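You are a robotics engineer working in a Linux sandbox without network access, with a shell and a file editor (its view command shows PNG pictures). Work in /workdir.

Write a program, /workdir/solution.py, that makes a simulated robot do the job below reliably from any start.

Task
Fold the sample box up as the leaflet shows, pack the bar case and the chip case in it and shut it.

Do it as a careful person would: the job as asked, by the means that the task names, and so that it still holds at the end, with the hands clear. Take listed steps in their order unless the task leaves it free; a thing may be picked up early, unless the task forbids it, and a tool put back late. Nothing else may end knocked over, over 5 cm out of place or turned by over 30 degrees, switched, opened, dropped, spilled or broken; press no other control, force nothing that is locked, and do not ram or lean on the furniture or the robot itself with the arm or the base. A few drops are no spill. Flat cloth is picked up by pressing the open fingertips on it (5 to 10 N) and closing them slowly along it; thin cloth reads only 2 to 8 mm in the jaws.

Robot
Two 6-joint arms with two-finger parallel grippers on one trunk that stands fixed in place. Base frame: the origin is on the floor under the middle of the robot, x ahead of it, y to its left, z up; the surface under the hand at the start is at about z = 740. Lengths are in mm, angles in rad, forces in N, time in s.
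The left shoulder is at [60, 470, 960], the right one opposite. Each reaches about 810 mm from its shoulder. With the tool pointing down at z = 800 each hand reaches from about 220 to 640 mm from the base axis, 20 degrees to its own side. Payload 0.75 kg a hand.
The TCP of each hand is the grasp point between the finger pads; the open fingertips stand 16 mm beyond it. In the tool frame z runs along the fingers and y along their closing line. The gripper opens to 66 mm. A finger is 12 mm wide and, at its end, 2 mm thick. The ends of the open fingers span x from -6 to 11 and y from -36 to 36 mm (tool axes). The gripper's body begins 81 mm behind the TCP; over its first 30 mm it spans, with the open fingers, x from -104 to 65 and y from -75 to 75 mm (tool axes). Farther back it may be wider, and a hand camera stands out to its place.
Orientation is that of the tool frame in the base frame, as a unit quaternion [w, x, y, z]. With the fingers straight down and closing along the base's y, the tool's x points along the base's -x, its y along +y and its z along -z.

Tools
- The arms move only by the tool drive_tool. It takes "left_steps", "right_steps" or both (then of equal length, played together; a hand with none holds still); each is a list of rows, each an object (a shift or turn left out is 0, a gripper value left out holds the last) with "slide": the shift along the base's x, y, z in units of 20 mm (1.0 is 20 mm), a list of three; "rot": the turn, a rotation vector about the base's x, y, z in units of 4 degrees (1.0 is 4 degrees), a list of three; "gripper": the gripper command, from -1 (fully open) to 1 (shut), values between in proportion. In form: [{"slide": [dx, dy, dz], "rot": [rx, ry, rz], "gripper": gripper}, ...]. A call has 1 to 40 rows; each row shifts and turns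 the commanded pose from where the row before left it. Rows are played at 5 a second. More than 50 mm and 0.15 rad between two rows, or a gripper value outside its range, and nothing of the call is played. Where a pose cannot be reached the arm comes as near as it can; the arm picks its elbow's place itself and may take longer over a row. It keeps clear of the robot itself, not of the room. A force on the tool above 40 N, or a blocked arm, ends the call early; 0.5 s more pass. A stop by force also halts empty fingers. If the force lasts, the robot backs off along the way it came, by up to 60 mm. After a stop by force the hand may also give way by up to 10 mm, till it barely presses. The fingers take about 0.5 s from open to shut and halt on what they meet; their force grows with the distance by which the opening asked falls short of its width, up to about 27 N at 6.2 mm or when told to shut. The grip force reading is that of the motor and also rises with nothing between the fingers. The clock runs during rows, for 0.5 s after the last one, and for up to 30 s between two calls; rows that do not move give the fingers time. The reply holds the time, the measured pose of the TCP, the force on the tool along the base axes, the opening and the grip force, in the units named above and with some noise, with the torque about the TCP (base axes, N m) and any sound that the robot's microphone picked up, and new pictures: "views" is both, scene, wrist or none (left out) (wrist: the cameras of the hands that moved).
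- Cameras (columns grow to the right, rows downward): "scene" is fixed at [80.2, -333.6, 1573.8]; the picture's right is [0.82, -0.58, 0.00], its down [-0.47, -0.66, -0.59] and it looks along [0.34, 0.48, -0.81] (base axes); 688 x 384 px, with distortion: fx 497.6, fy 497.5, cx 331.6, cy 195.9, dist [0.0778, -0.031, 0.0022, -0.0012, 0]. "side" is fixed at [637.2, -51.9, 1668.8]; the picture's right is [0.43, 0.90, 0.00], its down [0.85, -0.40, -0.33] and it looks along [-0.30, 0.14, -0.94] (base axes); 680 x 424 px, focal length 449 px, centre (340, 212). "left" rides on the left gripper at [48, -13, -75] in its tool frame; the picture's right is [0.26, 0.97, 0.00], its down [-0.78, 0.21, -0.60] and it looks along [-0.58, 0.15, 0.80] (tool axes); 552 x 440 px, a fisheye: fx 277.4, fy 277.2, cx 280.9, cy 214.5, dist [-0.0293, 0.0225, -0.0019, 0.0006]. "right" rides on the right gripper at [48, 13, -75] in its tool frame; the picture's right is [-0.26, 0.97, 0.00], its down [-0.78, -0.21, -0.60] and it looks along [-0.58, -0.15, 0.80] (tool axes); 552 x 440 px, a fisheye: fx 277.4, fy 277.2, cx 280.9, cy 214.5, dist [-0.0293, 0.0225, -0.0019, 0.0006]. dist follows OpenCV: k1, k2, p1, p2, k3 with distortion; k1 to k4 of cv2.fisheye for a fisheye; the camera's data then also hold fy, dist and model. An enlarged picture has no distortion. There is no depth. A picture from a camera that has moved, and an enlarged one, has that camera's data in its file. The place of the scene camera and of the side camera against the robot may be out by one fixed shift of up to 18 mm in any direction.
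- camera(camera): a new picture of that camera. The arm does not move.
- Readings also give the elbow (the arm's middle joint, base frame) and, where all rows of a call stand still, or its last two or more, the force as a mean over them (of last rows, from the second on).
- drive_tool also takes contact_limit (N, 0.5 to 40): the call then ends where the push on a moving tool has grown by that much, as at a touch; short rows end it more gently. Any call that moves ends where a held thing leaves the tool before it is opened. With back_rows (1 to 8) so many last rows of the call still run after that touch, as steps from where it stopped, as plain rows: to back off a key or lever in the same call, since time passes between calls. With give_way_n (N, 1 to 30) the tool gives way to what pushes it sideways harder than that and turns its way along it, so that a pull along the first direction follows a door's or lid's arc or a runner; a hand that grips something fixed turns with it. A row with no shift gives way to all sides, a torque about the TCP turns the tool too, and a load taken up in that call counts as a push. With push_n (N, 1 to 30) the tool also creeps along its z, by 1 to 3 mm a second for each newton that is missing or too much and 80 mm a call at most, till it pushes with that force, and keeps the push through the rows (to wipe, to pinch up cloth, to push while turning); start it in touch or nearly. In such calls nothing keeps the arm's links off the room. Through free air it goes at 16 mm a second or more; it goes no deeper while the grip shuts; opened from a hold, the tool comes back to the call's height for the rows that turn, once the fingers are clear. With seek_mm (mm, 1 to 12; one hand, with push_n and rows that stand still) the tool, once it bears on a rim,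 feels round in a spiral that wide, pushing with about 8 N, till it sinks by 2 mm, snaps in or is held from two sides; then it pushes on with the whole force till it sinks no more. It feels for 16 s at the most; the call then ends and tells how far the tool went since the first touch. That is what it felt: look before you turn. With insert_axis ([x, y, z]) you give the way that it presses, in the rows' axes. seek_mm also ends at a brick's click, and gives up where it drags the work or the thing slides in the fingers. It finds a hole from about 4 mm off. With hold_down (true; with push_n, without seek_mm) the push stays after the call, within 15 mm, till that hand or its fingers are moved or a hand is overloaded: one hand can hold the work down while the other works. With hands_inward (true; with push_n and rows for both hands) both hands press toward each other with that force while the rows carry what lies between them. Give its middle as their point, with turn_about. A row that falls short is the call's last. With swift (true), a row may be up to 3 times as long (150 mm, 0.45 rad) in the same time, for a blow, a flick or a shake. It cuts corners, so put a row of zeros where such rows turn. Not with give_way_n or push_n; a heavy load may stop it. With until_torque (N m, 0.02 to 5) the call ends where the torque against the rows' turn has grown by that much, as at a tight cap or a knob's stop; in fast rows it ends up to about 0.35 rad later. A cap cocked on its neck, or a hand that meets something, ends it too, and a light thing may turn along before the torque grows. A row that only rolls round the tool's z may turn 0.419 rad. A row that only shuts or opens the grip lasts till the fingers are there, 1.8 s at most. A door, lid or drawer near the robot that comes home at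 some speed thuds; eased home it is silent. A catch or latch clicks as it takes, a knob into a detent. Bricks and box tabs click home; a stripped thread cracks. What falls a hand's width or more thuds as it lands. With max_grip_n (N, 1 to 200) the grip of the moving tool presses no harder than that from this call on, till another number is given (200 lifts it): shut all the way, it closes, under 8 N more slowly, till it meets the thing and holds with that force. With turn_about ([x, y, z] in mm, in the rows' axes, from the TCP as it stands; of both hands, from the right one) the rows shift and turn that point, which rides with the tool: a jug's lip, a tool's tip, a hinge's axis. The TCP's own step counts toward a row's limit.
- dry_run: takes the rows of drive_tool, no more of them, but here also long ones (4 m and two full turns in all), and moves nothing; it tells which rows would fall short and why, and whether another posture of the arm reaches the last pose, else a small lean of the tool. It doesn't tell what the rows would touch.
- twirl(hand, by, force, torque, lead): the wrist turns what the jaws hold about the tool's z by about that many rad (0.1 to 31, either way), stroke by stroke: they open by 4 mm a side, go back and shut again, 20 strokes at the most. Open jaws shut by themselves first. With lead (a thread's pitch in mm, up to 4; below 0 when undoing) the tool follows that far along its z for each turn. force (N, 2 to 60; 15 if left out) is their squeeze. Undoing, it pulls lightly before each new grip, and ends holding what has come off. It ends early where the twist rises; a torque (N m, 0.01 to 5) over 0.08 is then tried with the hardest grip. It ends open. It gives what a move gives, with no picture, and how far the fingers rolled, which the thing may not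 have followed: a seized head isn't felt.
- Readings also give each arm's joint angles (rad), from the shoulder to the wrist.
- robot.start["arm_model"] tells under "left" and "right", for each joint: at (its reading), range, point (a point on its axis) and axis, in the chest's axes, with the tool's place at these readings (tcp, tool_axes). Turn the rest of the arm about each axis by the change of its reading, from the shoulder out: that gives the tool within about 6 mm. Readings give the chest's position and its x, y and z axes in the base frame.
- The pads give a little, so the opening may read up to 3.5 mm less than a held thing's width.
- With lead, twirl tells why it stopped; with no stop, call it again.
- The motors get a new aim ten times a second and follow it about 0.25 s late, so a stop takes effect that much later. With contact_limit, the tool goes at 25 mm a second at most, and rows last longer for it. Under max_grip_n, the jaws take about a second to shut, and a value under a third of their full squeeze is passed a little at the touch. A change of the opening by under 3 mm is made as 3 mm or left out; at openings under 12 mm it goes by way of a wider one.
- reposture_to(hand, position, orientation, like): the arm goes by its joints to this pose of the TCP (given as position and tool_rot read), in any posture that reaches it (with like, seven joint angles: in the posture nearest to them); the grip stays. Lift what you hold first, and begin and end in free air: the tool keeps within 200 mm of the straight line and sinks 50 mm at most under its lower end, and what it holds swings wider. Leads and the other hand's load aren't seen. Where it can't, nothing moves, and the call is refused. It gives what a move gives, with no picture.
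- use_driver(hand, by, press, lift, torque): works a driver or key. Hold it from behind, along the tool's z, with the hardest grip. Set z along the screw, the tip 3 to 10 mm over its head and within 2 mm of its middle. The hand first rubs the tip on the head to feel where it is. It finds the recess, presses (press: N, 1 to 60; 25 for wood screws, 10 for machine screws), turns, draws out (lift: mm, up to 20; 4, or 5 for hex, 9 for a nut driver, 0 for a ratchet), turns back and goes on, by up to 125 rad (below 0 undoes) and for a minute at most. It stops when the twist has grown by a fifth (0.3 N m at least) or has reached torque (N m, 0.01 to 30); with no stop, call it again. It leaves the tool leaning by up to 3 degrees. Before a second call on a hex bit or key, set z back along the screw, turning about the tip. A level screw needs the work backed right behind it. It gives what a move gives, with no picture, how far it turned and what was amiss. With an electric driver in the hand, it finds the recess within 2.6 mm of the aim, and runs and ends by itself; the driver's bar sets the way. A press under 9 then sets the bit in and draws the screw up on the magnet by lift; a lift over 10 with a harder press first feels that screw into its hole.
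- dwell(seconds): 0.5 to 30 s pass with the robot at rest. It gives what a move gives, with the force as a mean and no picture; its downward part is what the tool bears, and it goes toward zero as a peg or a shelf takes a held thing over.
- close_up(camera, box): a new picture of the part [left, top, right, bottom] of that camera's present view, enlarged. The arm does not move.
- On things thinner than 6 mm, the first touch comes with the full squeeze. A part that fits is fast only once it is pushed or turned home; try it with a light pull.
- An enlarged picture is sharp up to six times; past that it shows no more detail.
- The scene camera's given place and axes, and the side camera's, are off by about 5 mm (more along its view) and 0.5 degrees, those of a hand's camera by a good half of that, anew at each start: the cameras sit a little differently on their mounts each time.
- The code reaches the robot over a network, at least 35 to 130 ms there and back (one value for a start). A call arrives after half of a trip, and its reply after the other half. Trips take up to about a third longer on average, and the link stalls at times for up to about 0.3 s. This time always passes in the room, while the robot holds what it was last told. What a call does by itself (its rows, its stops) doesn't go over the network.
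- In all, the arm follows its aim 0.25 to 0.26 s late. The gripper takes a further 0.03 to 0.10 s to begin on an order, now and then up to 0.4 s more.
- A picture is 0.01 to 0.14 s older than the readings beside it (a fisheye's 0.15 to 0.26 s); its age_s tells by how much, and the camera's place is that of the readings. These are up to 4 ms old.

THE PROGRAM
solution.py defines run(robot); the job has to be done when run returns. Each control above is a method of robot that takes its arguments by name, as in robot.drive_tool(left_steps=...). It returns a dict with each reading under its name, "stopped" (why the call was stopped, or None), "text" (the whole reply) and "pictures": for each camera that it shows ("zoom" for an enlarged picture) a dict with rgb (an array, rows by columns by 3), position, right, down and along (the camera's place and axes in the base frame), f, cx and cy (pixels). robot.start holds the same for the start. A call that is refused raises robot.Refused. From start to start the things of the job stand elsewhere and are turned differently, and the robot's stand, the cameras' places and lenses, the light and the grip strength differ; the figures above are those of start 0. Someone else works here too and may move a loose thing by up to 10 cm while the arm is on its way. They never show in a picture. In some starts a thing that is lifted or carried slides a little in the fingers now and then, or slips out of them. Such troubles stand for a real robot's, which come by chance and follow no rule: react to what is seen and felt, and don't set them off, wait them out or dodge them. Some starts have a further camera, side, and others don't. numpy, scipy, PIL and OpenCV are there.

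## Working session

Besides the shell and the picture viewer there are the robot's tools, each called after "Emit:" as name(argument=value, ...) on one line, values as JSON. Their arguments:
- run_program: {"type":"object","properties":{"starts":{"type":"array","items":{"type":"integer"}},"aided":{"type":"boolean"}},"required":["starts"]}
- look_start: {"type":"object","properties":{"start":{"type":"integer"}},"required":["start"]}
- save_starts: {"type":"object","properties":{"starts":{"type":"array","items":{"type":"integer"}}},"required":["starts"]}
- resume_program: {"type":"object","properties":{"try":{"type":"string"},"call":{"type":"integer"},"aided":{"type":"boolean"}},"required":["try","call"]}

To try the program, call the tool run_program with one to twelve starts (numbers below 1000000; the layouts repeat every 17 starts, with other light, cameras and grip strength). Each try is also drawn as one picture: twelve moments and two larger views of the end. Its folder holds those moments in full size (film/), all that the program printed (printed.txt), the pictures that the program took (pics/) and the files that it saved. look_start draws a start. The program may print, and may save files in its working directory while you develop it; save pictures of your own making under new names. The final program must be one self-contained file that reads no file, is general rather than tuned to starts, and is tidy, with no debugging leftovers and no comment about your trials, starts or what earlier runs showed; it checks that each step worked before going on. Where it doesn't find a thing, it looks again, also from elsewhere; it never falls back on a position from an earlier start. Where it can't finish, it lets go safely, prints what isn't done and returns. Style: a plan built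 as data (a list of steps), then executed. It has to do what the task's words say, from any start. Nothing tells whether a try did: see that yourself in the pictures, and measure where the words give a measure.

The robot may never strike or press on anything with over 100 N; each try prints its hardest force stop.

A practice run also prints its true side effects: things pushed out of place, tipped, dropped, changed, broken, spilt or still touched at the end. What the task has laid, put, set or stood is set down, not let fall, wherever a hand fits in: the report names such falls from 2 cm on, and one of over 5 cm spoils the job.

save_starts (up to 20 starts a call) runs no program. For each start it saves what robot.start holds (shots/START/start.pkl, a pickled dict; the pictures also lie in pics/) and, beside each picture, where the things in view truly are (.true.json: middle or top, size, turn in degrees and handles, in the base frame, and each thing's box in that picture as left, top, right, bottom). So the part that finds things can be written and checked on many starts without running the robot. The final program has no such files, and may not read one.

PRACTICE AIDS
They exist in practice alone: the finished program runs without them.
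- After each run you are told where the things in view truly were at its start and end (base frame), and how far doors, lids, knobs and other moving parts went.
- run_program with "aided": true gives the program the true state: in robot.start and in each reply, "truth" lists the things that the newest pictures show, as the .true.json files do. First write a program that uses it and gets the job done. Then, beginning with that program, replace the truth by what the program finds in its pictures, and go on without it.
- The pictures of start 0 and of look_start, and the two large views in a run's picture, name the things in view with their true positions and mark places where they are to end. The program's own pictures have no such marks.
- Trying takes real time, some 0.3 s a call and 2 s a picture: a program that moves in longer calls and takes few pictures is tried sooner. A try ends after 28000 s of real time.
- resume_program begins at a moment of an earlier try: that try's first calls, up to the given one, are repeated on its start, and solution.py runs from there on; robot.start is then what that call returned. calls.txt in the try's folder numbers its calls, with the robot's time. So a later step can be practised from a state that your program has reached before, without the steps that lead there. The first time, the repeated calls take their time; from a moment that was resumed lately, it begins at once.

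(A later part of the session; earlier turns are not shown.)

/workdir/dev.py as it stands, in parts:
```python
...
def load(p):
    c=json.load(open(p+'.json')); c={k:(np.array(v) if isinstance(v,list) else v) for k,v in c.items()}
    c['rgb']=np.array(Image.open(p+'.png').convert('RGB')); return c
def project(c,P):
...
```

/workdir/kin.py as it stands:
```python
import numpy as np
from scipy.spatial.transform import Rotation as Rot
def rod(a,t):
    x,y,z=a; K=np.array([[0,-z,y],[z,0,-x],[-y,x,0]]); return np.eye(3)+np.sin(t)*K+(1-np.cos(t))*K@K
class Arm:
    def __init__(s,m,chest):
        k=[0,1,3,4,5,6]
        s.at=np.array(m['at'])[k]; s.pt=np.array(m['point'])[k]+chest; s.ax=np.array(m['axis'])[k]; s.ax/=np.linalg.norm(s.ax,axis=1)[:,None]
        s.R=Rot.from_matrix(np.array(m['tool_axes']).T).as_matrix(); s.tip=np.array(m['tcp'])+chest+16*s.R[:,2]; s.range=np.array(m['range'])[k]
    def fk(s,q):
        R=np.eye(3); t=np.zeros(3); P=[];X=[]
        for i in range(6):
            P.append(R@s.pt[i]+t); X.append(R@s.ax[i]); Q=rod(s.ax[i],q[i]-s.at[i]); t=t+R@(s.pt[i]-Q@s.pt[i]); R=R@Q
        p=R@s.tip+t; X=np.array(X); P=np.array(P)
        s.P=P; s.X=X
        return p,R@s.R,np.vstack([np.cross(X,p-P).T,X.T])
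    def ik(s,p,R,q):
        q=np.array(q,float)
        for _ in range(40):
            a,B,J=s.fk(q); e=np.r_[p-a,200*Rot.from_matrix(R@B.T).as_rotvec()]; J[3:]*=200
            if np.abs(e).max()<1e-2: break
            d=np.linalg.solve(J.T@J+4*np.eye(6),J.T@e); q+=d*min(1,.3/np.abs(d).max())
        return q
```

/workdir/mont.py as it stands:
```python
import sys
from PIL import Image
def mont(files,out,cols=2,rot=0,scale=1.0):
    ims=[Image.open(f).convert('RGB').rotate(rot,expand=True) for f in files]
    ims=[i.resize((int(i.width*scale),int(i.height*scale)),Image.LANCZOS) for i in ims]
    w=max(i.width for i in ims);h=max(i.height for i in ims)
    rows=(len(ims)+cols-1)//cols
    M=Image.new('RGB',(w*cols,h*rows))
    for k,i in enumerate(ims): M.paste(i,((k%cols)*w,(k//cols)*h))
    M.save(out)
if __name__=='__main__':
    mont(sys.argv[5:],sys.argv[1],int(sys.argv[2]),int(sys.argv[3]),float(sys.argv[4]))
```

```bash
cd /workdir
cat > lib.py <<'E'
import numpy as np, cv2, pickle
from scipy.spatial.transform import Rotation as Rot
from dev import project
from kin import Arm
np.set_printoptions(precision=1,suppress=True,linewidth=200)
HANDS=('left','right')
def qmat(q): return Rot.from_quat([q[1],q[2],q[3],q[0]]).as_matrix()
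def rv(v): return Rot.from_rotvec(v).as_matrix()
def vec(R): return Rot.from_matrix(R).as_rotvec()
def unit(v):
    v=np.asarray(v,float); return v/np.linalg.norm(v)
def frame(z,y):
    z=unit(z); y=np.asarray(y,float); y=unit(y-z*(y@z)); return np.column_stack([np.cross(y,z),y,z])
DOWN=frame([0,0,-1],[0,1,0])
def Rz(d): return rv([0,0,np.radians(d)])
def Rx(d): return rv([np.radians(d),0,0])
def Ry(d): return rv([0,np.radians(d),0])
A=lambda *a: np.array(a,float)
sin=lambda d:np.sin(np.radians(d)); cos=lambda d:np.cos(np.radians(d))
BAND=A(2.6,18.8,8,2.6,3.4,3.3)/1000
KP=A(200,76,230,70,70,15)
class Hand:
    def __init__(s,b,h):
        s.h=h; s.b=b; s.arm=Arm(b.model[h],A(0,0,960)); s.cmd=s.pose(); s.aim=s.pose(); s.sign=np.zeros(6); s.dp=np.zeros(3); s.dr=np.zeros(3); s.F=np.zeros(3)
    def pose(s):
        r=s.b.last; R=qmat(r[s.h+'_tool_rot']); return np.array(r[s.h+'_position'],float)+16*R[:,2],R
    def q(s): return s.arm.ik(*s.pose(),np.array(s.b.last[s.h+'_joint angles'])[[0,1,3,4,5,6]])
    def command(s,q,sign,F):
        a=s.arm; p,R,J=a.fk(q); c=p-110*R[:,2]
        g=-np.cross(a.X,c-a.P)[:,2]/1000
        sag=(A(0,-80,-10,50,160,0)*g+A(0,35,-10,0,3,0))/1000
        p,R,_=a.fk(q+sag+BAND*sign+J[:3].T@F/1000/KP)
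        return p+s.dp,rv(s.dr)@R
class Bot:
    """poses are of the fingertips' middle (TCP+16 z)"""
    def __init__(s,robot):
        s.r=robot; s.last=robot.start; s.log=[]; s.cams=dict(robot.start.get('pictures',{})); s.n=0
        s.model=robot.start.get('arm_model') or pickle.load(open('/workdir/runs/007_start13/arm.pkl','rb'))
        s.H={h:Hand(s,h) for h in HANDS}
    def pose(s,h): return s.H[h].pose()
    def force(s,h): return np.array(s.last[h+'_wrist_force'])
    def drive(s,**k):
        s.last=s.r.drive_tool(**k); s.n+=1; s.cams.update(s.last.get('pictures',{})); return s.last
    def path(s,left=None,right=None,v=100,w=40,pause=0,learn=1.,F=None,**k):
        """each: list of (p,R[,g]); None entries keep; F: force to exert {hand:vec}"""
        W={h:x for h,x in(('left',left),('right',right)) if x}
        n=max(map(len,W.values())); cur={h:s.H[h].aim for h in W}; D={h:[] for h in W}
        for i in range(n):
            T={};m=1
            for h in W:
                t=W[h][min(i,len(W[h])-1)]; p=cur[h][0] if t[0] is None else np.asarray(t[0],float); R=cur[h][1] if t[1] is None else t[1]
                T[h]=(p,vec(R@cur[h][1].T),t[2] if len(t)>2 else None)
                m=max(m,np.linalg.norm(p-cur[h][0])/(v*.2),np.degrees(np.linalg.norm(T[h][1]))/(min(w,32)*.2))
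            m=int(np.ceil(m-1e-6))
            for h,(p,r,g) in T.items():
                p0,R0=cur[h]
                for j in range(1,m+1): cur[h]=(p0+(p-p0)*j/m,rv(r*j/m)@R0); D[h].append((*cur[h],g))
        rows={h:[] for h in W}; after={h:[] for h in W}
        for h in W:
            H=s.H[h]; q=H.q(); c=H.cmd; f=np.asarray((F or {}).get(h,np.zeros(3)),float); dmax=0; q5=9
            for p,R,g in D[h]:
                q1=H.arm.ik(p,R,q); d=q1-q; q=q1; H.sign=np.where(np.abs(d)>4e-4,np.sign(d),H.sign)
                sg=H.sign
                if f.any():
                    t=H.arm.fk(q)[2][:3].T@f/1000/KP; sg=np.where(np.abs(d)>3e-3,sg,np.clip(t/BAND,-1,1))
                c1=H.command(q,sg,f); dmax=max(dmax,np.linalg.norm(p-216*R[:,2]-H.arm.pt[1])); q5=min(q5,q[4])
                row={'slide':((c1[0]-16*c1[1][:,2]-c[0]+16*c[1][:,2])/20).tolist(),'rot':(np.degrees(vec(c1[1]@c[1].T))/4).tolist()}
                if g is not None: row['gripper']=float(g)
                c=c1; rows[h].append(row); after[h].append(c)
            if dmax>592 or q5<.35: print('REACH',h,round(dmax),round(q5,2))
            rows[h]+=[{'slide':[0,0,0]}]*pause; after[h]+=[c]*pause
        N=len(next(iter(rows.values())))
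        for a in range(0,N,40):
            kk=dict(k)
            if a+40<N: kk.pop('views',None)
            r=s.drive(**{h+'_steps':rows[h][a:a+40] for h in W},**kk)
            for l in r['text'].split('\n'):
                if 'short' in l or 'sound' in l or 'heard' in l: print('   !',l)
            if r['stopped']:
                print('STOP',r['stopped'])
                for h in W: s.H[h].cmd=s.H[h].aim=s.pose(h)
                return False
            for h in W: s.H[h].cmd=after[h][min(a+39,N-1)]
        for h in W:
            H=s.H[h]; H.aim=cur[h]; p,R=H.pose()
            if learn and h not in (F or {}): H.dp+=learn*np.clip(H.aim[0]-p,-8,8); H.dr+=learn*.5*vec(H.aim[1]@R.T)
        return True
    def go(s,h,p=None,R=None,g=None,F=None,**k): return s.path(**{h:[(p,R,g)]},F=None if F is None else {h:F},**k)
    def settle(s,h,tol=1.,n=3):
        for i in range(n):
            if np.linalg.norm(s.pose(h)[0]-s.H[h].aim[0])<tol: break
            s.go(h,learn=.6)
    def by(s,h,d,**k): return s.go(h,s.H[h].aim[0]+np.asarray(d,float),**k)
    def show(s,t,hs=HANDS):
        print(f'[{s.n}]',t,*[f"{h[0]}: {s.pose(h)[0]} e{s.pose(h)[0]-s.H[h].aim[0]} F{s.force(h).round().astype(int)} w{s.last[h+'_width']}" for h in hs])
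    def truth(s): return {t['name'].replace('sample box ','') :t for t in s.last.get('truth',[])}
    def angles(s,t=''):
        T=s.truth(); b=T.get('sample box',{})
        print('    ',t,b.get('centre'),b.get('yaw'),b.get('tilt'),{''.join(w[0] for w in k.split()) if k!='lid' else k:round(v['now']) for k,v in sorted(T.items()) if 'now' in v and abs(v['now'])>1.5})
    def zoom(s,cam,P,w=50):
        c=s.cams[cam]; q=project(c,P); H,W=c['rgb'].shape[:2]; a=w*W/H
        x=np.clip(q[0],a,W-a); y=np.clip(q[1],w,H-w)
        r=s.r.close_up(camera=cam,box=[int(x-a),int(y-w),int(x+a),int(y+w)]); s.n+=1
        if 'truth' in r: s.last=dict(s.last,truth=r['truth'])
        return r['pictures']['zoom']
    def cam(s,cam):
        r=s.r.camera(camera=cam); s.n+=1; s.cams.update(r['pictures'])
        if 'truth' in r: s.last=dict(s.last,truth=r['truth'])
        return r['pictures'][cam]
    def box(s):
        T=s.truth()['sample box']; return A(*T['centre'][:2],740),Rz(T['yaw'])
E
cat > solution.py <<'E'
import sys; sys.path.insert(0,'/workdir')
from lib import *
def run(robot):
    b=Bot(robot)
    o,Q=b.box()
    RL=Rx(-20)@Rz(90)@DOWN
    p=o+Q@A(0,60,3)
    b.go('left',p+A(0,0,30),Q@RL,-1,pause=1); b.show('a',['left']); b.settle('left'); b.show('a',['left'])
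    b.go('left',p+A(0,0,0),v=30,learn=0); b.show('touch',['left'])
    z=b.pose('left')[0][2]
    b.go('left',A(*p[:2],z),F=[0,0,-8]); b.show('press',['left'])
    b.go('left',A(320,110,z),RL,v=60,pause=1,F=[0,0,-6]); b.show('dragged')
    b.go('left',b.pose('left')[0],F=[0,0,-12]); b.show('hold',['left']); b.cam('side'); b.angles()
    o,Q=b.box()
    RR=Q@Ry(15)@Rx(35)@Rz(-90)@DOWN
    ty=RR[:,1]*np.sign(RR[0,1])
    def F(u,z,v=-30): return o+Q@A(u,v,z)-33*ty
    b.go('right',F(145,120),RR,-1); b.go('right',F(145,20),pause=1); b.settle('right');b.cam('right'); b.show('above')
    b.go('right',F(145,-2),v=30,learn=0); b.show('touch',['right']); z0=b.pose('right')[0][2]-F(145,0)[2]
    for u in(135,130,125,120):
        b.go('right',F(u,z0),v=30,learn=0); b.show(u,['right'])
    b.cam('right'); b.angles()
    for a in(5,10,15,30,60,90):
        b.go('right',F(71.5+50*cos(a),z0+50*sin(a)),v=30,views='wrist',learn=0); b.show(a,['right']); b.angles()
    b.go('right',F(110,50),v=40,views='wrist',pause=3); b.show('back'); b.angles()
    b.go('right',F(110,100),v=40,views='wrist',pause=10); b.show('back'); b.cam('side'); b.angles()
E
```

```text
(no output)
```

Emit:
run_program(starts=[13], aided=true)

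```text
start 13: the program ran to its end; ended at 40 s after 30 calls; force stops 1, the hardest at 55 N; side effects: sample box back is still touched; picture: runs/009_start13/film.png
truly, at the start (base frame, mm): sample box middle [324.0, 120.0, 741.0], turned -2.0 degrees; bar case middle [367.0, -175.0, 748.0], turned -153.0 degrees; sample box inside top [324.0, 122.0, 743.0], turned -2.0 degrees; chip case middle [540.0, -120.0, 748.0], turned -175.0 degrees; sample box inner wall middle [320.0, -30.0, 741.0], turned to -0.0 degrees (shut 90.0, open 0.0); sample box wall top middle [321.0, 2.0, 741.0], turned to -0.0 degrees (shut 90.0, open 0.0); sample box front wall middle [322.0, 35.0, 741.0], turned to -0.0 degrees (shut 90.0, open 0.0); sample box left side middle [224.0, 123.0, 741.0], turned to -0.0 degrees (shut 90.0, open 0.0); sample box left front ear middle [221.0, 41.0, 741.0], turned to -0.0 degrees (shut 90.0, open 0.0); sample box right front ear middle [422.0, 35.0, 741.0], turned to -0.0 degrees (shut 90.0, open 0.0); sample box left back ear middle [226.0, 206.0, 741.0], turned to 0.0 degrees (shut 90.0, open 0.0); sample box back wall middle [327.0, 206.0, 741.0], turned to -0.0 degrees (shut 90.0, open 0.0); sample box right side middle [425.0, 117.0, 741.0], turned to -0.0 degrees (shut 90.0, open 0.0); sample box right back ear middle [427.0, 200.0, 741.0], turned to 0.0 degrees (shut 90.0, open 0.0); sample box left lid wing middle [243.0, 292.0, 741.0], turned to 0.0 degrees (shut 90.0, open 0.0); sample box lid middle [330.0, 286.0, 741.0], turned to -0.0 degrees (shut 90.0, open 0.0)
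truly, at the end (base frame, mm): sample box middle [322.0, 58.0, 742.0], turned 1.0 degrees; bar case middle [367.0, -175.0, 748.0], turned -153.0 degrees; sample box inside top [322.0, 60.0, 743.0], turned 1.0 degrees; chip case middle [540.0, -120.0, 748.0], turned -175.0 degrees; sample box back wall middle [320.0, 144.0, 741.0], turned to 0.0 degrees (shut 90.0, open 0.0); sample box left back ear middle [220.0, 139.0, 742.0], turned to 0.6 degrees (shut 90.0, open 0.0); sample box right back ear middle [420.0, 143.0, 742.0], turned to 0.2 degrees (shut 90.0, open 0.0); sample box lid middle [318.0, 225.0, 741.0], turned to -0.0 degrees (shut 90.0, open 0.0); sample box left side middle [221.0, 56.0, 742.0], turned to 0.7 degrees (shut 90.0, open 0.0); sample box right side middle [422.0, 60.0, 742.0], turned to 1.2 degrees (shut 90.0, open 0.0); sample box right front ear middle [424.0, -22.0, 742.0], turned to -0.1 degrees (shut 90.0, open 0.0); sample box left lid wing middle [231.0, 225.0, 742.0], turned to 0.0 degrees (shut 90.0, open 0.0); sample box right lid wing middle [405.0, 229.0, 742.0], turned to 0.6 degrees (shut 90.0, open 0.0); sample box front wall middle [323.0, -27.0, 742.0], turned to -0.0 degrees (shut 90.0, open 0.0); sample box wall top middle [324.0, -60.0, 742.0], turned to 0.1 degrees (shut 90.0, open 0.0); sample box left front ear middle [223.0, -26.0, 742.0], turned to -0.0 degrees (shut 90.0, open 0.0)
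truly, parts that move: sample box inner wall turns from 90 (shut) to 0 (open) degrees: -0 at the start, -0 to -0 on the way, 0 at the end; sample box wall top turns from 90 (shut) to 0 (open) degrees: -0 at the start, -0 to 0.1 on the way, 0.1 at the end; sample box front wall turns from 90 (shut) to 0 (open) degrees: -0 at the start, -0.1 to -0 on the way, -0 at the end; sample box left side turns from 90 (shut) to 0 (open) degrees: -0 at the start, -0 to 0.7 on the way, 0.7 at the end; sample box left front ear turns from 90 (shut) to 0 (open) degrees: -0 at the start, -0 to -0 on the way, -0 at the end; sample box right front ear turns from 90 (shut) to 0 (open) degrees: -0 at the start, -0.1 to -0 on the way, -0.1 at the end; sample box left back ear turns from 90 (shut) to 0 (open) degrees: 0 at the start, 0 to 0.6 on the way, 0.6 at the end; sample box back wall turns from 90 (shut) to 0 (open) degrees: -0 at the start, -0 to 0.2 on the way, 0 at the end
[1] a l: [324.5 182.8 772.6] e[-1.6  2.8 -0.4] F[ 1 -2  4] w66.0
[4] a l: [326.6 179.  774. ] e[ 0.5 -1.   1. ] F[ 7 -6 -6] w66.0
[5] touch l: [324.5 180.6 746.7] e[-1.6  0.6  3.7] F[-11  10  20] w66.0
[6] press l: [324.7 181.  746.6] e[-1.4  1.  -0.1] F[-3  7 29] w66.0
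[7] dragged l: [322.8 118.  746.5] e[ 2.8  8.  -0.2] F[-4 18 26] w65.8 r: [ 321.3 -148.9 1000. ] e[0.2 0.4 0.9] F[-2 -1 -1] w66.0
STOP stopped in row 1 (left hand): the force on the tool passed its limit at 55 N (the readings are from after the stop); the commanded pose is now the measured one
[8] hold l: [322.9 118.5 746.4] e[0. 0. 0.] F[-3  2  5] w66.0
      [327.0, 58.0, 742.0] 3.0 0 {}
[15] above l: [323.  118.1 746.9] e[ 0.1 -0.4  0.5] F[-2  1  1] w66.0 r: [440.   33.6 765.8] e[-1.5 -0.4 -2.7] F[14 12 -6] w66.0
[16] touch r: [443.2  33.8 751.4] e[ 1.7 -0.1  4.9] F[-12  -9   4] w66.0
[17] 135 r: [432.3  33.1 752. ] e[ 0.7 -0.3  0.6] F[14 12 -6] w66.0
[18] 130 r: [428.   32.1 751.9] e[ 1.5 -1.   0.5] F[12 11 -4] w66.0
[19] 125 r: [425.8  29.8 751.8] e[ 4.2 -3.1  0.3] F[14 11 -5] w66.0
[20] 120 r: [422.9  28.5 751.8] e[ 6.3 -4.2  0.3] F[14  9 -5] w66.0
      [323.0, 58.0, 742.0] 1.0 0 {}
[22] 5 r: [419.1  32.  756.1] e[ 1.2 -0.8  0.3] F[-2 -1 -4] w66.0
      [322.0, 58.0, 742.0] 1.0 0 {}
[23] 10 r: [417.2  32.  759.7] e[-0.1 -0.7 -0.4] F[12 10 -5] w66.0
      [322.0, 58.0, 742.0] 1.0 0 {}
[24] 15 r: [417.1  32.4 762.6] e[ 0.7 -0.3 -1.8] F[ 9  7 -5] w66.0
      [322.0, 58.0, 742.0] 1.0 0 {}
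[25] 30 r: [412.2  31.5 776.2] e[ 0.9 -0.9 -0.2] F[10 10 -6] w66.0
      [322.0, 58.0, 742.0] 1.0 0 {}
[26] 60 r: [394.3  31.  794.7] e[ 1.2 -0.4 -0. ] F[11 10 -4] w66.0
      [322.0, 58.0, 742.0] 1.0 0 {}
[27] 90 r: [369.2  29.8 801.2] e[ 1.  -0.3 -0.2] F[10  8 -3] w66.0
      [322.0, 58.0, 742.0] 1.0 0 {}
[28] back l: [323.  117.7 746.9] e[ 0.1 -0.8  0.5] F[0 0 1] w66.0 r: [407.2  32.3 802.4] e[0.6 0.2 3.9] F[-10  -9   1] w66.0
      [322.0, 58.0, 742.0] 1.0 0 {}
[29] back l: [323.  117.7 746.9] e[ 0.1 -0.8  0.5] F[-1  0  0] w66.0 r: [407.6  32.2 846.3] e[ 1.   0.  -2.2] F[-2 -1 -5] w66.0
      [322.0, 58.0, 742.0] 1.0 0 {}
```

```bash
cd /workdir
cat >> lib.py <<'E'
    def touch(s,h,gap,force=10,step=1.5):
        """go down by gap, then stepwise until Fz>force"""
        s.by(h,[0,0,-gap],v=30,learn=0)
        for i in range(14):
            f=s.force(h)[2]; e=s.pose(h)[0][2]-s.H[h].aim[0][2]
            if f>force: break
            s.by(h,[0,0,-step],learn=0)
        s.show('touch',[h]); return s.pose(h)[0][2]
E
cat > solution.py <<'E'
import sys; sys.path.insert(0,'/workdir')
from lib import *
def run(robot):
    b=Bot(robot)
    o,Q=b.box()
    RL=Rx(-20)@Rz(90)@DOWN
    p=o+Q@A(0,40,3)
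    b.go('left',p+A(0,0,20),Q@RL,-1,pause=1)
    b.touch('left',12,8); z=b.H['left'].aim[0][2]
    b.go('left',A(320,90,z),RL,v=60,pause=1,learn=0); b.show('dragged')
    b.touch('left',0,15); b.cam('side'); b.angles()
    o,Q=b.box()
    RR=Q@Ry(15)@Rx(35)@Rz(-90)@DOWN
    ty=RR[:,1]*np.sign(RR[0,1])
    def F(u,z,v=-15): return o+Q@A(u,v,z)-33*ty
    b.go('right',F(145,120),RR,-1); b.go('right',F(145,15),pause=1); b.cam('right'); b.show('above')
    z0=b.touch('right',10,6)-F(145,0)[2]-1
    for u in(135,130,125,120):
        b.go('right',F(u,z0),v=30,learn=0); b.show(u,['right'])
    b.cam('right'); b.angles()
    for a in(5,10,15,30,60,90):
        b.go('right',F(71.5+50*cos(a),z0+50*sin(a)),v=30,views='wrist',learn=0); b.show(a,['right']); b.angles()
    b.go('right',F(110,50),v=40,views='wrist',pause=3); b.show('back'); b.angles()
    b.go('right',F(110,100),v=40,views='wrist',pause=10); b.show('back'); b.cam('side'); b.angles()
E
```

```text
(no output)
```

Emit:
run_program(starts=[13], aided=true)

```text
start 13: the program ran to its end; ended at 41 s after 32 calls; force stops 0; side effects: sample box is still touched; picture: runs/010_start13/film.png
truly, at the start (base frame, mm): sample box middle [324.0, 120.0, 741.0], turned -2.0 degrees; bar case middle [367.0, -175.0, 748.0], turned -153.0 degrees; sample box inside top [324.0, 122.0, 743.0], turned -2.0 degrees; chip case middle [540.0, -120.0, 748.0], turned -175.0 degrees; sample box inner wall middle [320.0, -30.0, 741.0], turned to -0.0 degrees (shut 90.0, open 0.0); sample box wall top middle [321.0, 2.0, 741.0], turned to -0.0 degrees (shut 90.0, open 0.0); sample box front wall middle [322.0, 35.0, 741.0], turned to -0.0 degrees (shut 90.0, open 0.0); sample box left side middle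 [224.0, 123.0, 741.0], turned to -0.0 degrees (shut 90.0, open 0.0); sample box left front ear middle [221.0, 41.0, 741.0], turned to -0.0 degrees (shut 90.0, open 0.0); sample box right front ear middle [422.0, 35.0, 741.0], turned to -0.0 degrees (shut 90.0, open 0.0); sample box left back ear middle [226.0, 206.0, 741.0], turned to 0.0 degrees (shut 90.0, open 0.0); sample box back wall middle [327.0, 206.0, 741.0], turned to -0.0 degrees (shut 90.0, open 0.0); sample box right side middle [425.0, 117.0, 741.0], turned to -0.0 degrees (shut 90.0, open 0.0); sample box right back ear middle [427.0, 200.0, 741.0], turned to 0.0 degrees (shut 90.0, open 0.0); sample box left lid wing middle [243.0, 292.0, 741.0], turned to 0.0 degrees (shut 90.0, open 0.0); sample box lid middle [330.0, 286.0, 741.0], turned to -0.0 degrees (shut 90.0, open 0.0)
truly, at the end (base frame, mm): sample box middle [325.0, 64.0, 741.0], turned 0.0 degrees; bar case middle [367.0, -175.0, 748.0], turned -153.0 degrees; sample box inside top [325.0, 66.0, 743.0], turned 0.0 degrees; chip case middle [540.0, -120.0, 748.0], turned -175.0 degrees; sample box back wall middle [324.0, 150.0, 741.0], turned to 0.1 degrees (shut 90.0, open 0.0); sample box left side middle [224.0, 63.0, 742.0], turned to 0.1 degrees (shut 90.0, open 0.0); sample box left back ear middle [223.0, 146.0, 742.0], turned to 0.2 degrees (shut 90.0, open 0.0); sample box front wall middle [325.0, -22.0, 742.0], turned to -0.0 degrees (shut 90.0, open 0.0); sample box right side middle [425.0, 65.0, 742.0], turned to 0.0 degrees (shut 90.0, open 0.0); sample box right back ear middle [424.0, 147.0, 742.0], turned to 0.1 degrees (shut 90.0, open 0.0); sample box right front ear middle [426.0, -18.0, 742.0], turned to -0.0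 degrees (shut 90.0, open 0.0); sample box lid middle [323.0, 230.0, 742.0], turned to -0.0 degrees (shut 90.0, open 0.0); sample box left front ear middle [225.0, -20.0, 742.0], turned to -0.0 degrees (shut 90.0, open 0.0); sample box wall top middle [326.0, -54.0, 742.0], turned to -0.0 degrees (shut 90.0, open 0.0); sample box left lid wing middle [236.0, 232.0, 742.0], turned to 0.1 degrees (shut 90.0, open 0.0); sample box right lid wing middle [410.0, 233.0, 742.0], turned to 0.1 degrees (shut 90.0, open 0.0)
truly, parts that move: sample box inner wall turns from 90 (shut) to 0 (open) degrees: -0 at the start, -0 to -0 on the way, 0 at the end; sample box wall top turns from 90 (shut) to 0 (open) degrees: -0 at the start, -0 to -0 on the way, -0 at the end; sample box front wall turns from 90 (shut) to 0 (open) degrees: -0 at the start, -0 to -0 on the way, -0 at the end; sample box left side turns from 90 (shut) to 0 (open) degrees: -0 at the start, -0 to 0.1 on the way, 0.1 at the end; sample box left front ear turns from 90 (shut) to 0 (open) degrees: -0 at the start, -0 to -0 on the way, -0 at the end; sample box right front ear turns from 90 (shut) to 0 (open) degrees: -0 at the start, -0 to -0 on the way, -0 at the end; sample box left back ear turns from 90 (shut) to 0 (open) degrees: 0 at the start, 0 to 0.2 on the way, 0.2 at the end; sample box back wall turns from 90 (shut) to 0 (open) degrees: -0 at the start, -0 to 0.1 on the way, 0.1 at the end
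[6] touch l: [324.6 159.5 746.9] e[-0.8 -0.5  1.9] F[2 0 9] w66.0
[7] dragged l: [321.2  92.1 747. ] e[1.2 2.1 2. ] F[-5 10  9] w66.0 r: [ 321.3 -148.9 1000. ] e[0.2 0.4 0.9] F[-1 -1 -1] w66.0
[11] touch l: [321.6  90.  746.9] e[1.6 0.  6.4] F[-1  5 16] w66.0
      [326.0, 66.0, 741.0] 2.0 0 {}
REACH right 594 1.3
REACH right 592 1.13
[15] above l: [321.7  90.  746.9] e[1.7 0.  6.4] F[ 0  5 17] w66.0 r: [439.9  54.2 763.1] e[ 0.3 -0.7 -0.4] F[-10 -10   4] w66.0
[18] touch r: [440.7  55.4 751.4] e[1.1 0.4 0.9] F[9 6 9] w65.3
[19] 135 r: [432.6  53.8 751.7] e[ 3.1 -0.8  1.2] F[14 10 -3] w66.0
[20] 130 r: [426.6  54.9 751.6] e[2.  0.5 1.2] F[13 13 -3] w66.0
[21] 125 r: [424.4  53.3 751.4] e[ 4.9 -0.9  1. ] F[15 12 -4] w66.0
[22] 120 r: [423.5  51.2 751.4] e[ 8.9 -2.8  1. ] F[17 12 -4] w66.0
      [325.0, 65.0, 741.0] 1.0 0 {}
[24] 5 r: [423.1  50.6 751.5] e[ 7.2 -3.5 -3.2] F[11  5 -6] w66.0
      [325.0, 65.0, 741.0] 1.0 0 {}
[25] 10 r: [423.   50.7 756. ] e[ 7.7 -3.5 -3.2] F[14  8 -6] w66.0
      [325.0, 65.0, 741.0] 1.0 0 {'rs': 5}
[26] 15 r: [422.5  49.7 758.4] e[ 8.1 -4.4 -4.9] F[10  5 -6] w66.0
      [325.0, 64.0, 741.0] 1.0 0 {'rs': 7}
[27] 30 r: [408.6  55.4 770.3] e[-0.8  1.5 -5.2] F[11 11 -5] w66.0
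      [324.0, 64.0, 741.0] 0.0 0 {}
[28] 60 r: [389.7  53.  788.4] e[-1.4 -0.3 -5.3] F[12 11 -4] w66.0
      [324.0, 64.0, 741.0] 0.0 0 {}
[29] 90 r: [365.2  52.2 795.6] e[-0.9 -0.2 -4.8] F[10 10 -4] w66.0
      [325.0, 64.0, 741.0] 0.0 0 {}
[30] back l: [321.1  89.  746.8] e[ 1.1 -1.   6.3] F[-2  4 16] w66.0 r: [403.8  54.8 798.2] e[-0.8  1.  -0.4] F[-11 -10   1] w66.0
      [325.0, 64.0, 741.0] 0.0 0 {}
[31] back l: [321.1  88.9 746.8] e[ 1.1 -1.1  6.3] F[-3  4 16] w66.0 r: [406.6  54.2 846.2] e[ 2.   0.4 -2.4] F[ 3  4 -3] w66.0
      [325.0, 64.0, 741.0] 0.0 0 {}
```

```bash
cd /workdir; sed -i 's/q5=min(q5,q\[4\])/q5=min(q5,abs(q[4]))/' lib.py; cat > solution.py <<'E'
import sys; sys.path.insert(0,'/workdir')
from lib import *
def run(robot):
    b=Bot(robot)
    o,Q=b.box()
    RL=Rx(-15)@Rz(90)@DOWN
    p=o+Q@A(0,40,3)
    b.go('left',p+A(0,0,20),Q@RL,-1,pause=1)
    b.touch('left',12,10); z=b.H['left'].aim[0][2]
    b.go('left',A(320,220,z),RL,v=60,pause=1,learn=0); b.show('dragged')
    b.touch('left',0,16); b.cam('side'); b.angles()
    o,Q=b.box()
    for lean in (56,45):
        RR=Q@Rx(lean)@DOWN
        ty=RR[:,1]*np.sign(RR[2,1])
        def F(v,z,u=105): return o+Q@A(u,v,z)+33.5*ty
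        b.go('right',F(-130,80),RR,-1); b.go('right',F(-130,15),pause=1); b.cam('right'); b.show('above')
        b.touch('right',8,6); z0=b.H['right'].aim[0][2]-F(0,0)[2]
        for v in(-120,-114,-110,-106,-100,-92):
            b.go('right',F(v,z0),v=30,learn=0,views='wrist'); b.show(v,['right']); b.angles()
        b.go('right',F(-92,15),v=30,learn=0,views='wrist'); b.show(v,['right']); b.angles()
        b.go('right',F(-130,15),v=30,learn=0,views='wrist'); b.show(v,['right']); b.angles()
E
```

```text
(no output)
```

Emit:
run_program(starts=[13], aided=true)

```text
start 13: the program ran to its end; ended at 52 s after 47 calls; force stops 0; side effects: sample box back is still touched; picture: runs/011_start13/film.png
truly, at the start (base frame, mm): sample box middle [324.0, 120.0, 741.0], turned -2.0 degrees; bar case middle [367.0, -175.0, 748.0], turned -153.0 degrees; sample box inside top [324.0, 122.0, 743.0], turned -2.0 degrees; chip case middle [540.0, -120.0, 748.0], turned -175.0 degrees; sample box inner wall middle [320.0, -30.0, 741.0], turned to -0.0 degrees (shut 90.0, open 0.0); sample box wall top middle [321.0, 2.0, 741.0], turned to -0.0 degrees (shut 90.0, open 0.0); sample box front wall middle [322.0, 35.0, 741.0], turned to -0.0 degrees (shut 90.0, open 0.0); sample box left side middle [224.0, 123.0, 741.0], turned to -0.0 degrees (shut 90.0, open 0.0); sample box left front ear middle [221.0, 41.0, 741.0], turned to -0.0 degrees (shut 90.0, open 0.0); sample box right front ear middle [422.0, 35.0, 741.0], turned to -0.0 degrees (shut 90.0, open 0.0); sample box left back ear middle [226.0, 206.0, 741.0], turned to 0.0 degrees (shut 90.0, open 0.0); sample box back wall middle [327.0, 206.0, 741.0], turned to -0.0 degrees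 (shut 90.0, open 0.0); sample box right side middle [425.0, 117.0, 741.0], turned to -0.0 degrees (shut 90.0, open 0.0); sample box right back ear middle [427.0, 200.0, 741.0], turned to 0.0 degrees (shut 90.0, open 0.0); sample box left lid wing middle [243.0, 292.0, 741.0], turned to 0.0 degrees (shut 90.0, open 0.0); sample box lid middle [330.0, 286.0, 741.0], turned to -0.0 degrees (shut 90.0, open 0.0)
truly, at the end (base frame, mm): sample box middle [329.0, 147.0, 741.0], turned 2.0 degrees; bar case middle [367.0, -175.0, 748.0], turned -153.0 degrees; sample box inside top [329.0, 149.0, 743.0], turned 2.0 degrees; chip case middle [540.0, -120.0, 748.0], turned -175.0 degrees; sample box back wall middle [326.0, 233.0, 741.0], turned to 0.1 degrees (shut 90.0, open 0.0); sample box right front ear middle [432.0, 68.0, 742.0], turned to -0.1 degrees (shut 90.0, open 0.0); sample box left back ear middle [226.0, 227.0, 742.0], turned to 0.2 degrees (shut 90.0, open 0.0); sample box inner wall middle [334.0, -3.0, 742.0], turned to -0.0 degrees (shut 90.0, open 0.0); sample box wall top middle [333.0, 29.0, 742.0], turned to -0.0 degrees (shut 90.0, open 0.0); sample box lid middle [324.0, 314.0, 742.0], turned to 0.1 degrees (shut 90.0, open 0.0); sample box front wall middle [332.0, 62.0, 742.0], turned to -0.0 degrees (shut 90.0, open 0.0); sample box right back ear middle [427.0, 233.0, 742.0], turned to 0.1 degrees (shut 90.0, open 0.0); sample box left side middle [228.0, 144.0, 742.0], turned to 0.2 degrees (shut 90.0, open 0.0); sample box left lid wing middle [236.0, 313.0, 742.0], turned to 0.1 degrees (shut 90.0, open 0.0); sample box right side middle [430.0, 151.0, 742.0], turned to 0.0 degrees (shut 90.0, open 0.0); sample box right lid wing middle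 [411.0, 319.0, 742.0], turned to 0.0 degrees (shut 90.0, open 0.0)
truly, parts that move: sample box inner wall turns from 90 (shut) to 0 (open) degrees: -0 at the start, -0 to -0 on the way, -0 at the end; sample box wall top turns from 90 (shut) to 0 (open) degrees: -0 at the start, -0 to -0 on the way, -0 at the end; sample box front wall turns from 90 (shut) to 0 (open) degrees: -0 at the start, -0 to -0 on the way, -0 at the end; sample box left side turns from 90 (shut) to 0 (open) degrees: -0 at the start, -0 to 0.2 on the way, 0.2 at the end; sample box left front ear turns from 90 (shut) to 0 (open) degrees: -0 at the start, -0 to -0 on the way, -0 at the end; sample box right front ear turns from 90 (shut) to 0 (open) degrees: -0 at the start, -0.1 to -0 on the way, -0.1 at the end; sample box left back ear turns from 90 (shut) to 0 (open) degrees: 0 at the start, 0 to 0.2 on the way, 0.2 at the end; sample box back wall turns from 90 (shut) to 0 (open) degrees: -0 at the start, -0 to 0.1 on the way, 0.1 at the end
[7] touch l: [325.5 160.1 746.4] e[0.1 0.1 2.9] F[ 2  0 11] w66.0
[8] dragged l: [320.6 216.8 746.6] e[ 0.6 -3.2  3.1] F[ 6 -6 -2] w66.0 r: [ 321.3 -148.9 1000. ] e[0.2 0.4 0.9] F[-1 -1 -1] w66.0
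[11] touch l: [320.7 217.5 746.4] e[ 0.7 -2.5  5.9] F[ 1  0 19] w66.0
      [321.0, 141.0, 741.0] -4.0 0 {}
[15] above l: [320.7 217.8 746.2] e[ 0.7 -2.2  5.7] F[-4  1 18] w66.0 r: [419.9  22.7 781.7] e[ 2.  -0.  -1.1] F[-6 -4  3] w66.0
[22] touch r: [417.4  22.2 768.9] e[-0.5 -0.5  3.1] F[-7 -7  7] w65.8
[23] -120 r: [420.7  29.7 769. ] e[ 2.1 -3.   3.2] F[-6 -8  6] w66.0
      [321.0, 141.0, 741.0] -4.0 0 {}
[24] -114 r: [421.6  35.7 769.1] e[ 2.5 -3.   3.3] F[-6 -9  6] w66.0
      [321.0, 141.0, 741.0] -4.0 0 {}
[25] -110 r: [423.   38.7 769.1] e[ 3.7 -3.9  3.3] F[ -6 -10   7] w66.0
      [322.0, 142.0, 741.0] -4.0 0 {}
[26] -106 r: [424.3  42.4 769.5] e[ 4.6 -4.2  3.7] F[ -6 -11   6] w66.0
      [323.0, 143.0, 741.0] -3.0 0 {}
[27] -100 r: [426.9  47.  769.4] e[ 6.9 -5.6  3.6] F[ -6 -12   8] w66.0
      [325.0, 145.0, 742.0] -1.0 0 {}
[28] -92 r: [428.9  52.2 769.5] e[ 8.3 -8.4  3.7] F[ -6 -14   8] w66.0
      [328.0, 147.0, 741.0] 1.0 0 {}
[29] -92 r: [418.1  58.8 781.5] e[-2.5 -1.8 -1.3] F[ 6  7 -6] w66.0
      [328.0, 147.0, 741.0] 1.0 0 {}
[30] -92 r: [417.   21.3 781.1] e[-1.  -1.4 -1.7] F[ 5  6 -6] w66.0
      [328.0, 147.0, 741.0] 1.0 0 {}
[33] above l: [321.1 219.3 746. ] e[ 1.1 -0.7  5.5] F[-1  4 21] w66.0 r: [416.6  29.  781.9] e[-1.7  1.4  3.2] F[-5 -4  4] w66.0
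[39] touch r: [420.3  26.9 766.2] e[ 2.  -0.8  3. ] F[-3 -6  6] w66.0
[40] -120 r: [423.6  34.1 766.2] e[ 4.6 -3.5  3. ] F[ -8 -12   9] w66.0
      [328.0, 147.0, 741.0] 1.0 0 {}
[41] -114 r: [424.2  39.5 766.4] e[ 4.8 -4.1  3.2] F[-6 -9  6] w66.0
      [328.0, 147.0, 741.0] 1.0 0 {}
[42] -110 r: [424.1  44.3 766.3] e[ 4.4 -3.3  3.1] F[ -8 -11   9] w66.0
      [328.0, 147.0, 741.0] 1.0 0 {}
[43] -106 r: [424.7  47.8 766.5] e[ 4.7 -3.7  3.3] F[ -7 -10   7] w66.0
      [328.0, 147.0, 741.0] 1.0 0 {}
[44] -100 r: [424.6  53.5 766.4] e[ 4.2 -4.   3.2] F[ -7 -10   6] w66.0
      [328.0, 147.0, 741.0] 1.0 0 {}
[45] -92 r: [426.7  60.6 766.7] e[ 5.7 -5.   3.5] F[ -7 -12   8] w66.0
      [329.0, 147.0, 741.0] 2.0 0 {}
[46] -92 r: [419.9  62.7 772.6] e[-1.1 -2.8 -6.1] F[ 5  6 -6] w66.0
      [329.0, 147.0, 741.0] 2.0 0 {}
[47] -92 r: [419.6  25.6 774. ] e[ 1.2 -2.  -4.7] F[ 8  7 -5] w66.0
      [329.0, 147.0, 741.0] 2.0 0 {}
```

```bash
cd /workdir; P=runs/011_start13/pics; ls $P | grep png | tr '\n' ' '; F=($P/*right.png); python3 mont.py a.png 3 0 1 ${F[1]} ${F[3]} ${F[7]} ${F[10]} ${F[13]} ${F[16]}
```

```text
000_left.png 000_right.png 000_scene.png 000_side.png 014_side.png 018_right.png 027_right.png 028_right.png 029_right.png 031_right.png 032_right.png 033_right.png 034_right.png 035_right.png 039_right.png 047_right.png 048_right.png 050_right.png 051_right.png 052_right.png 053_right.png 054_right.png 056_right.png 
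```

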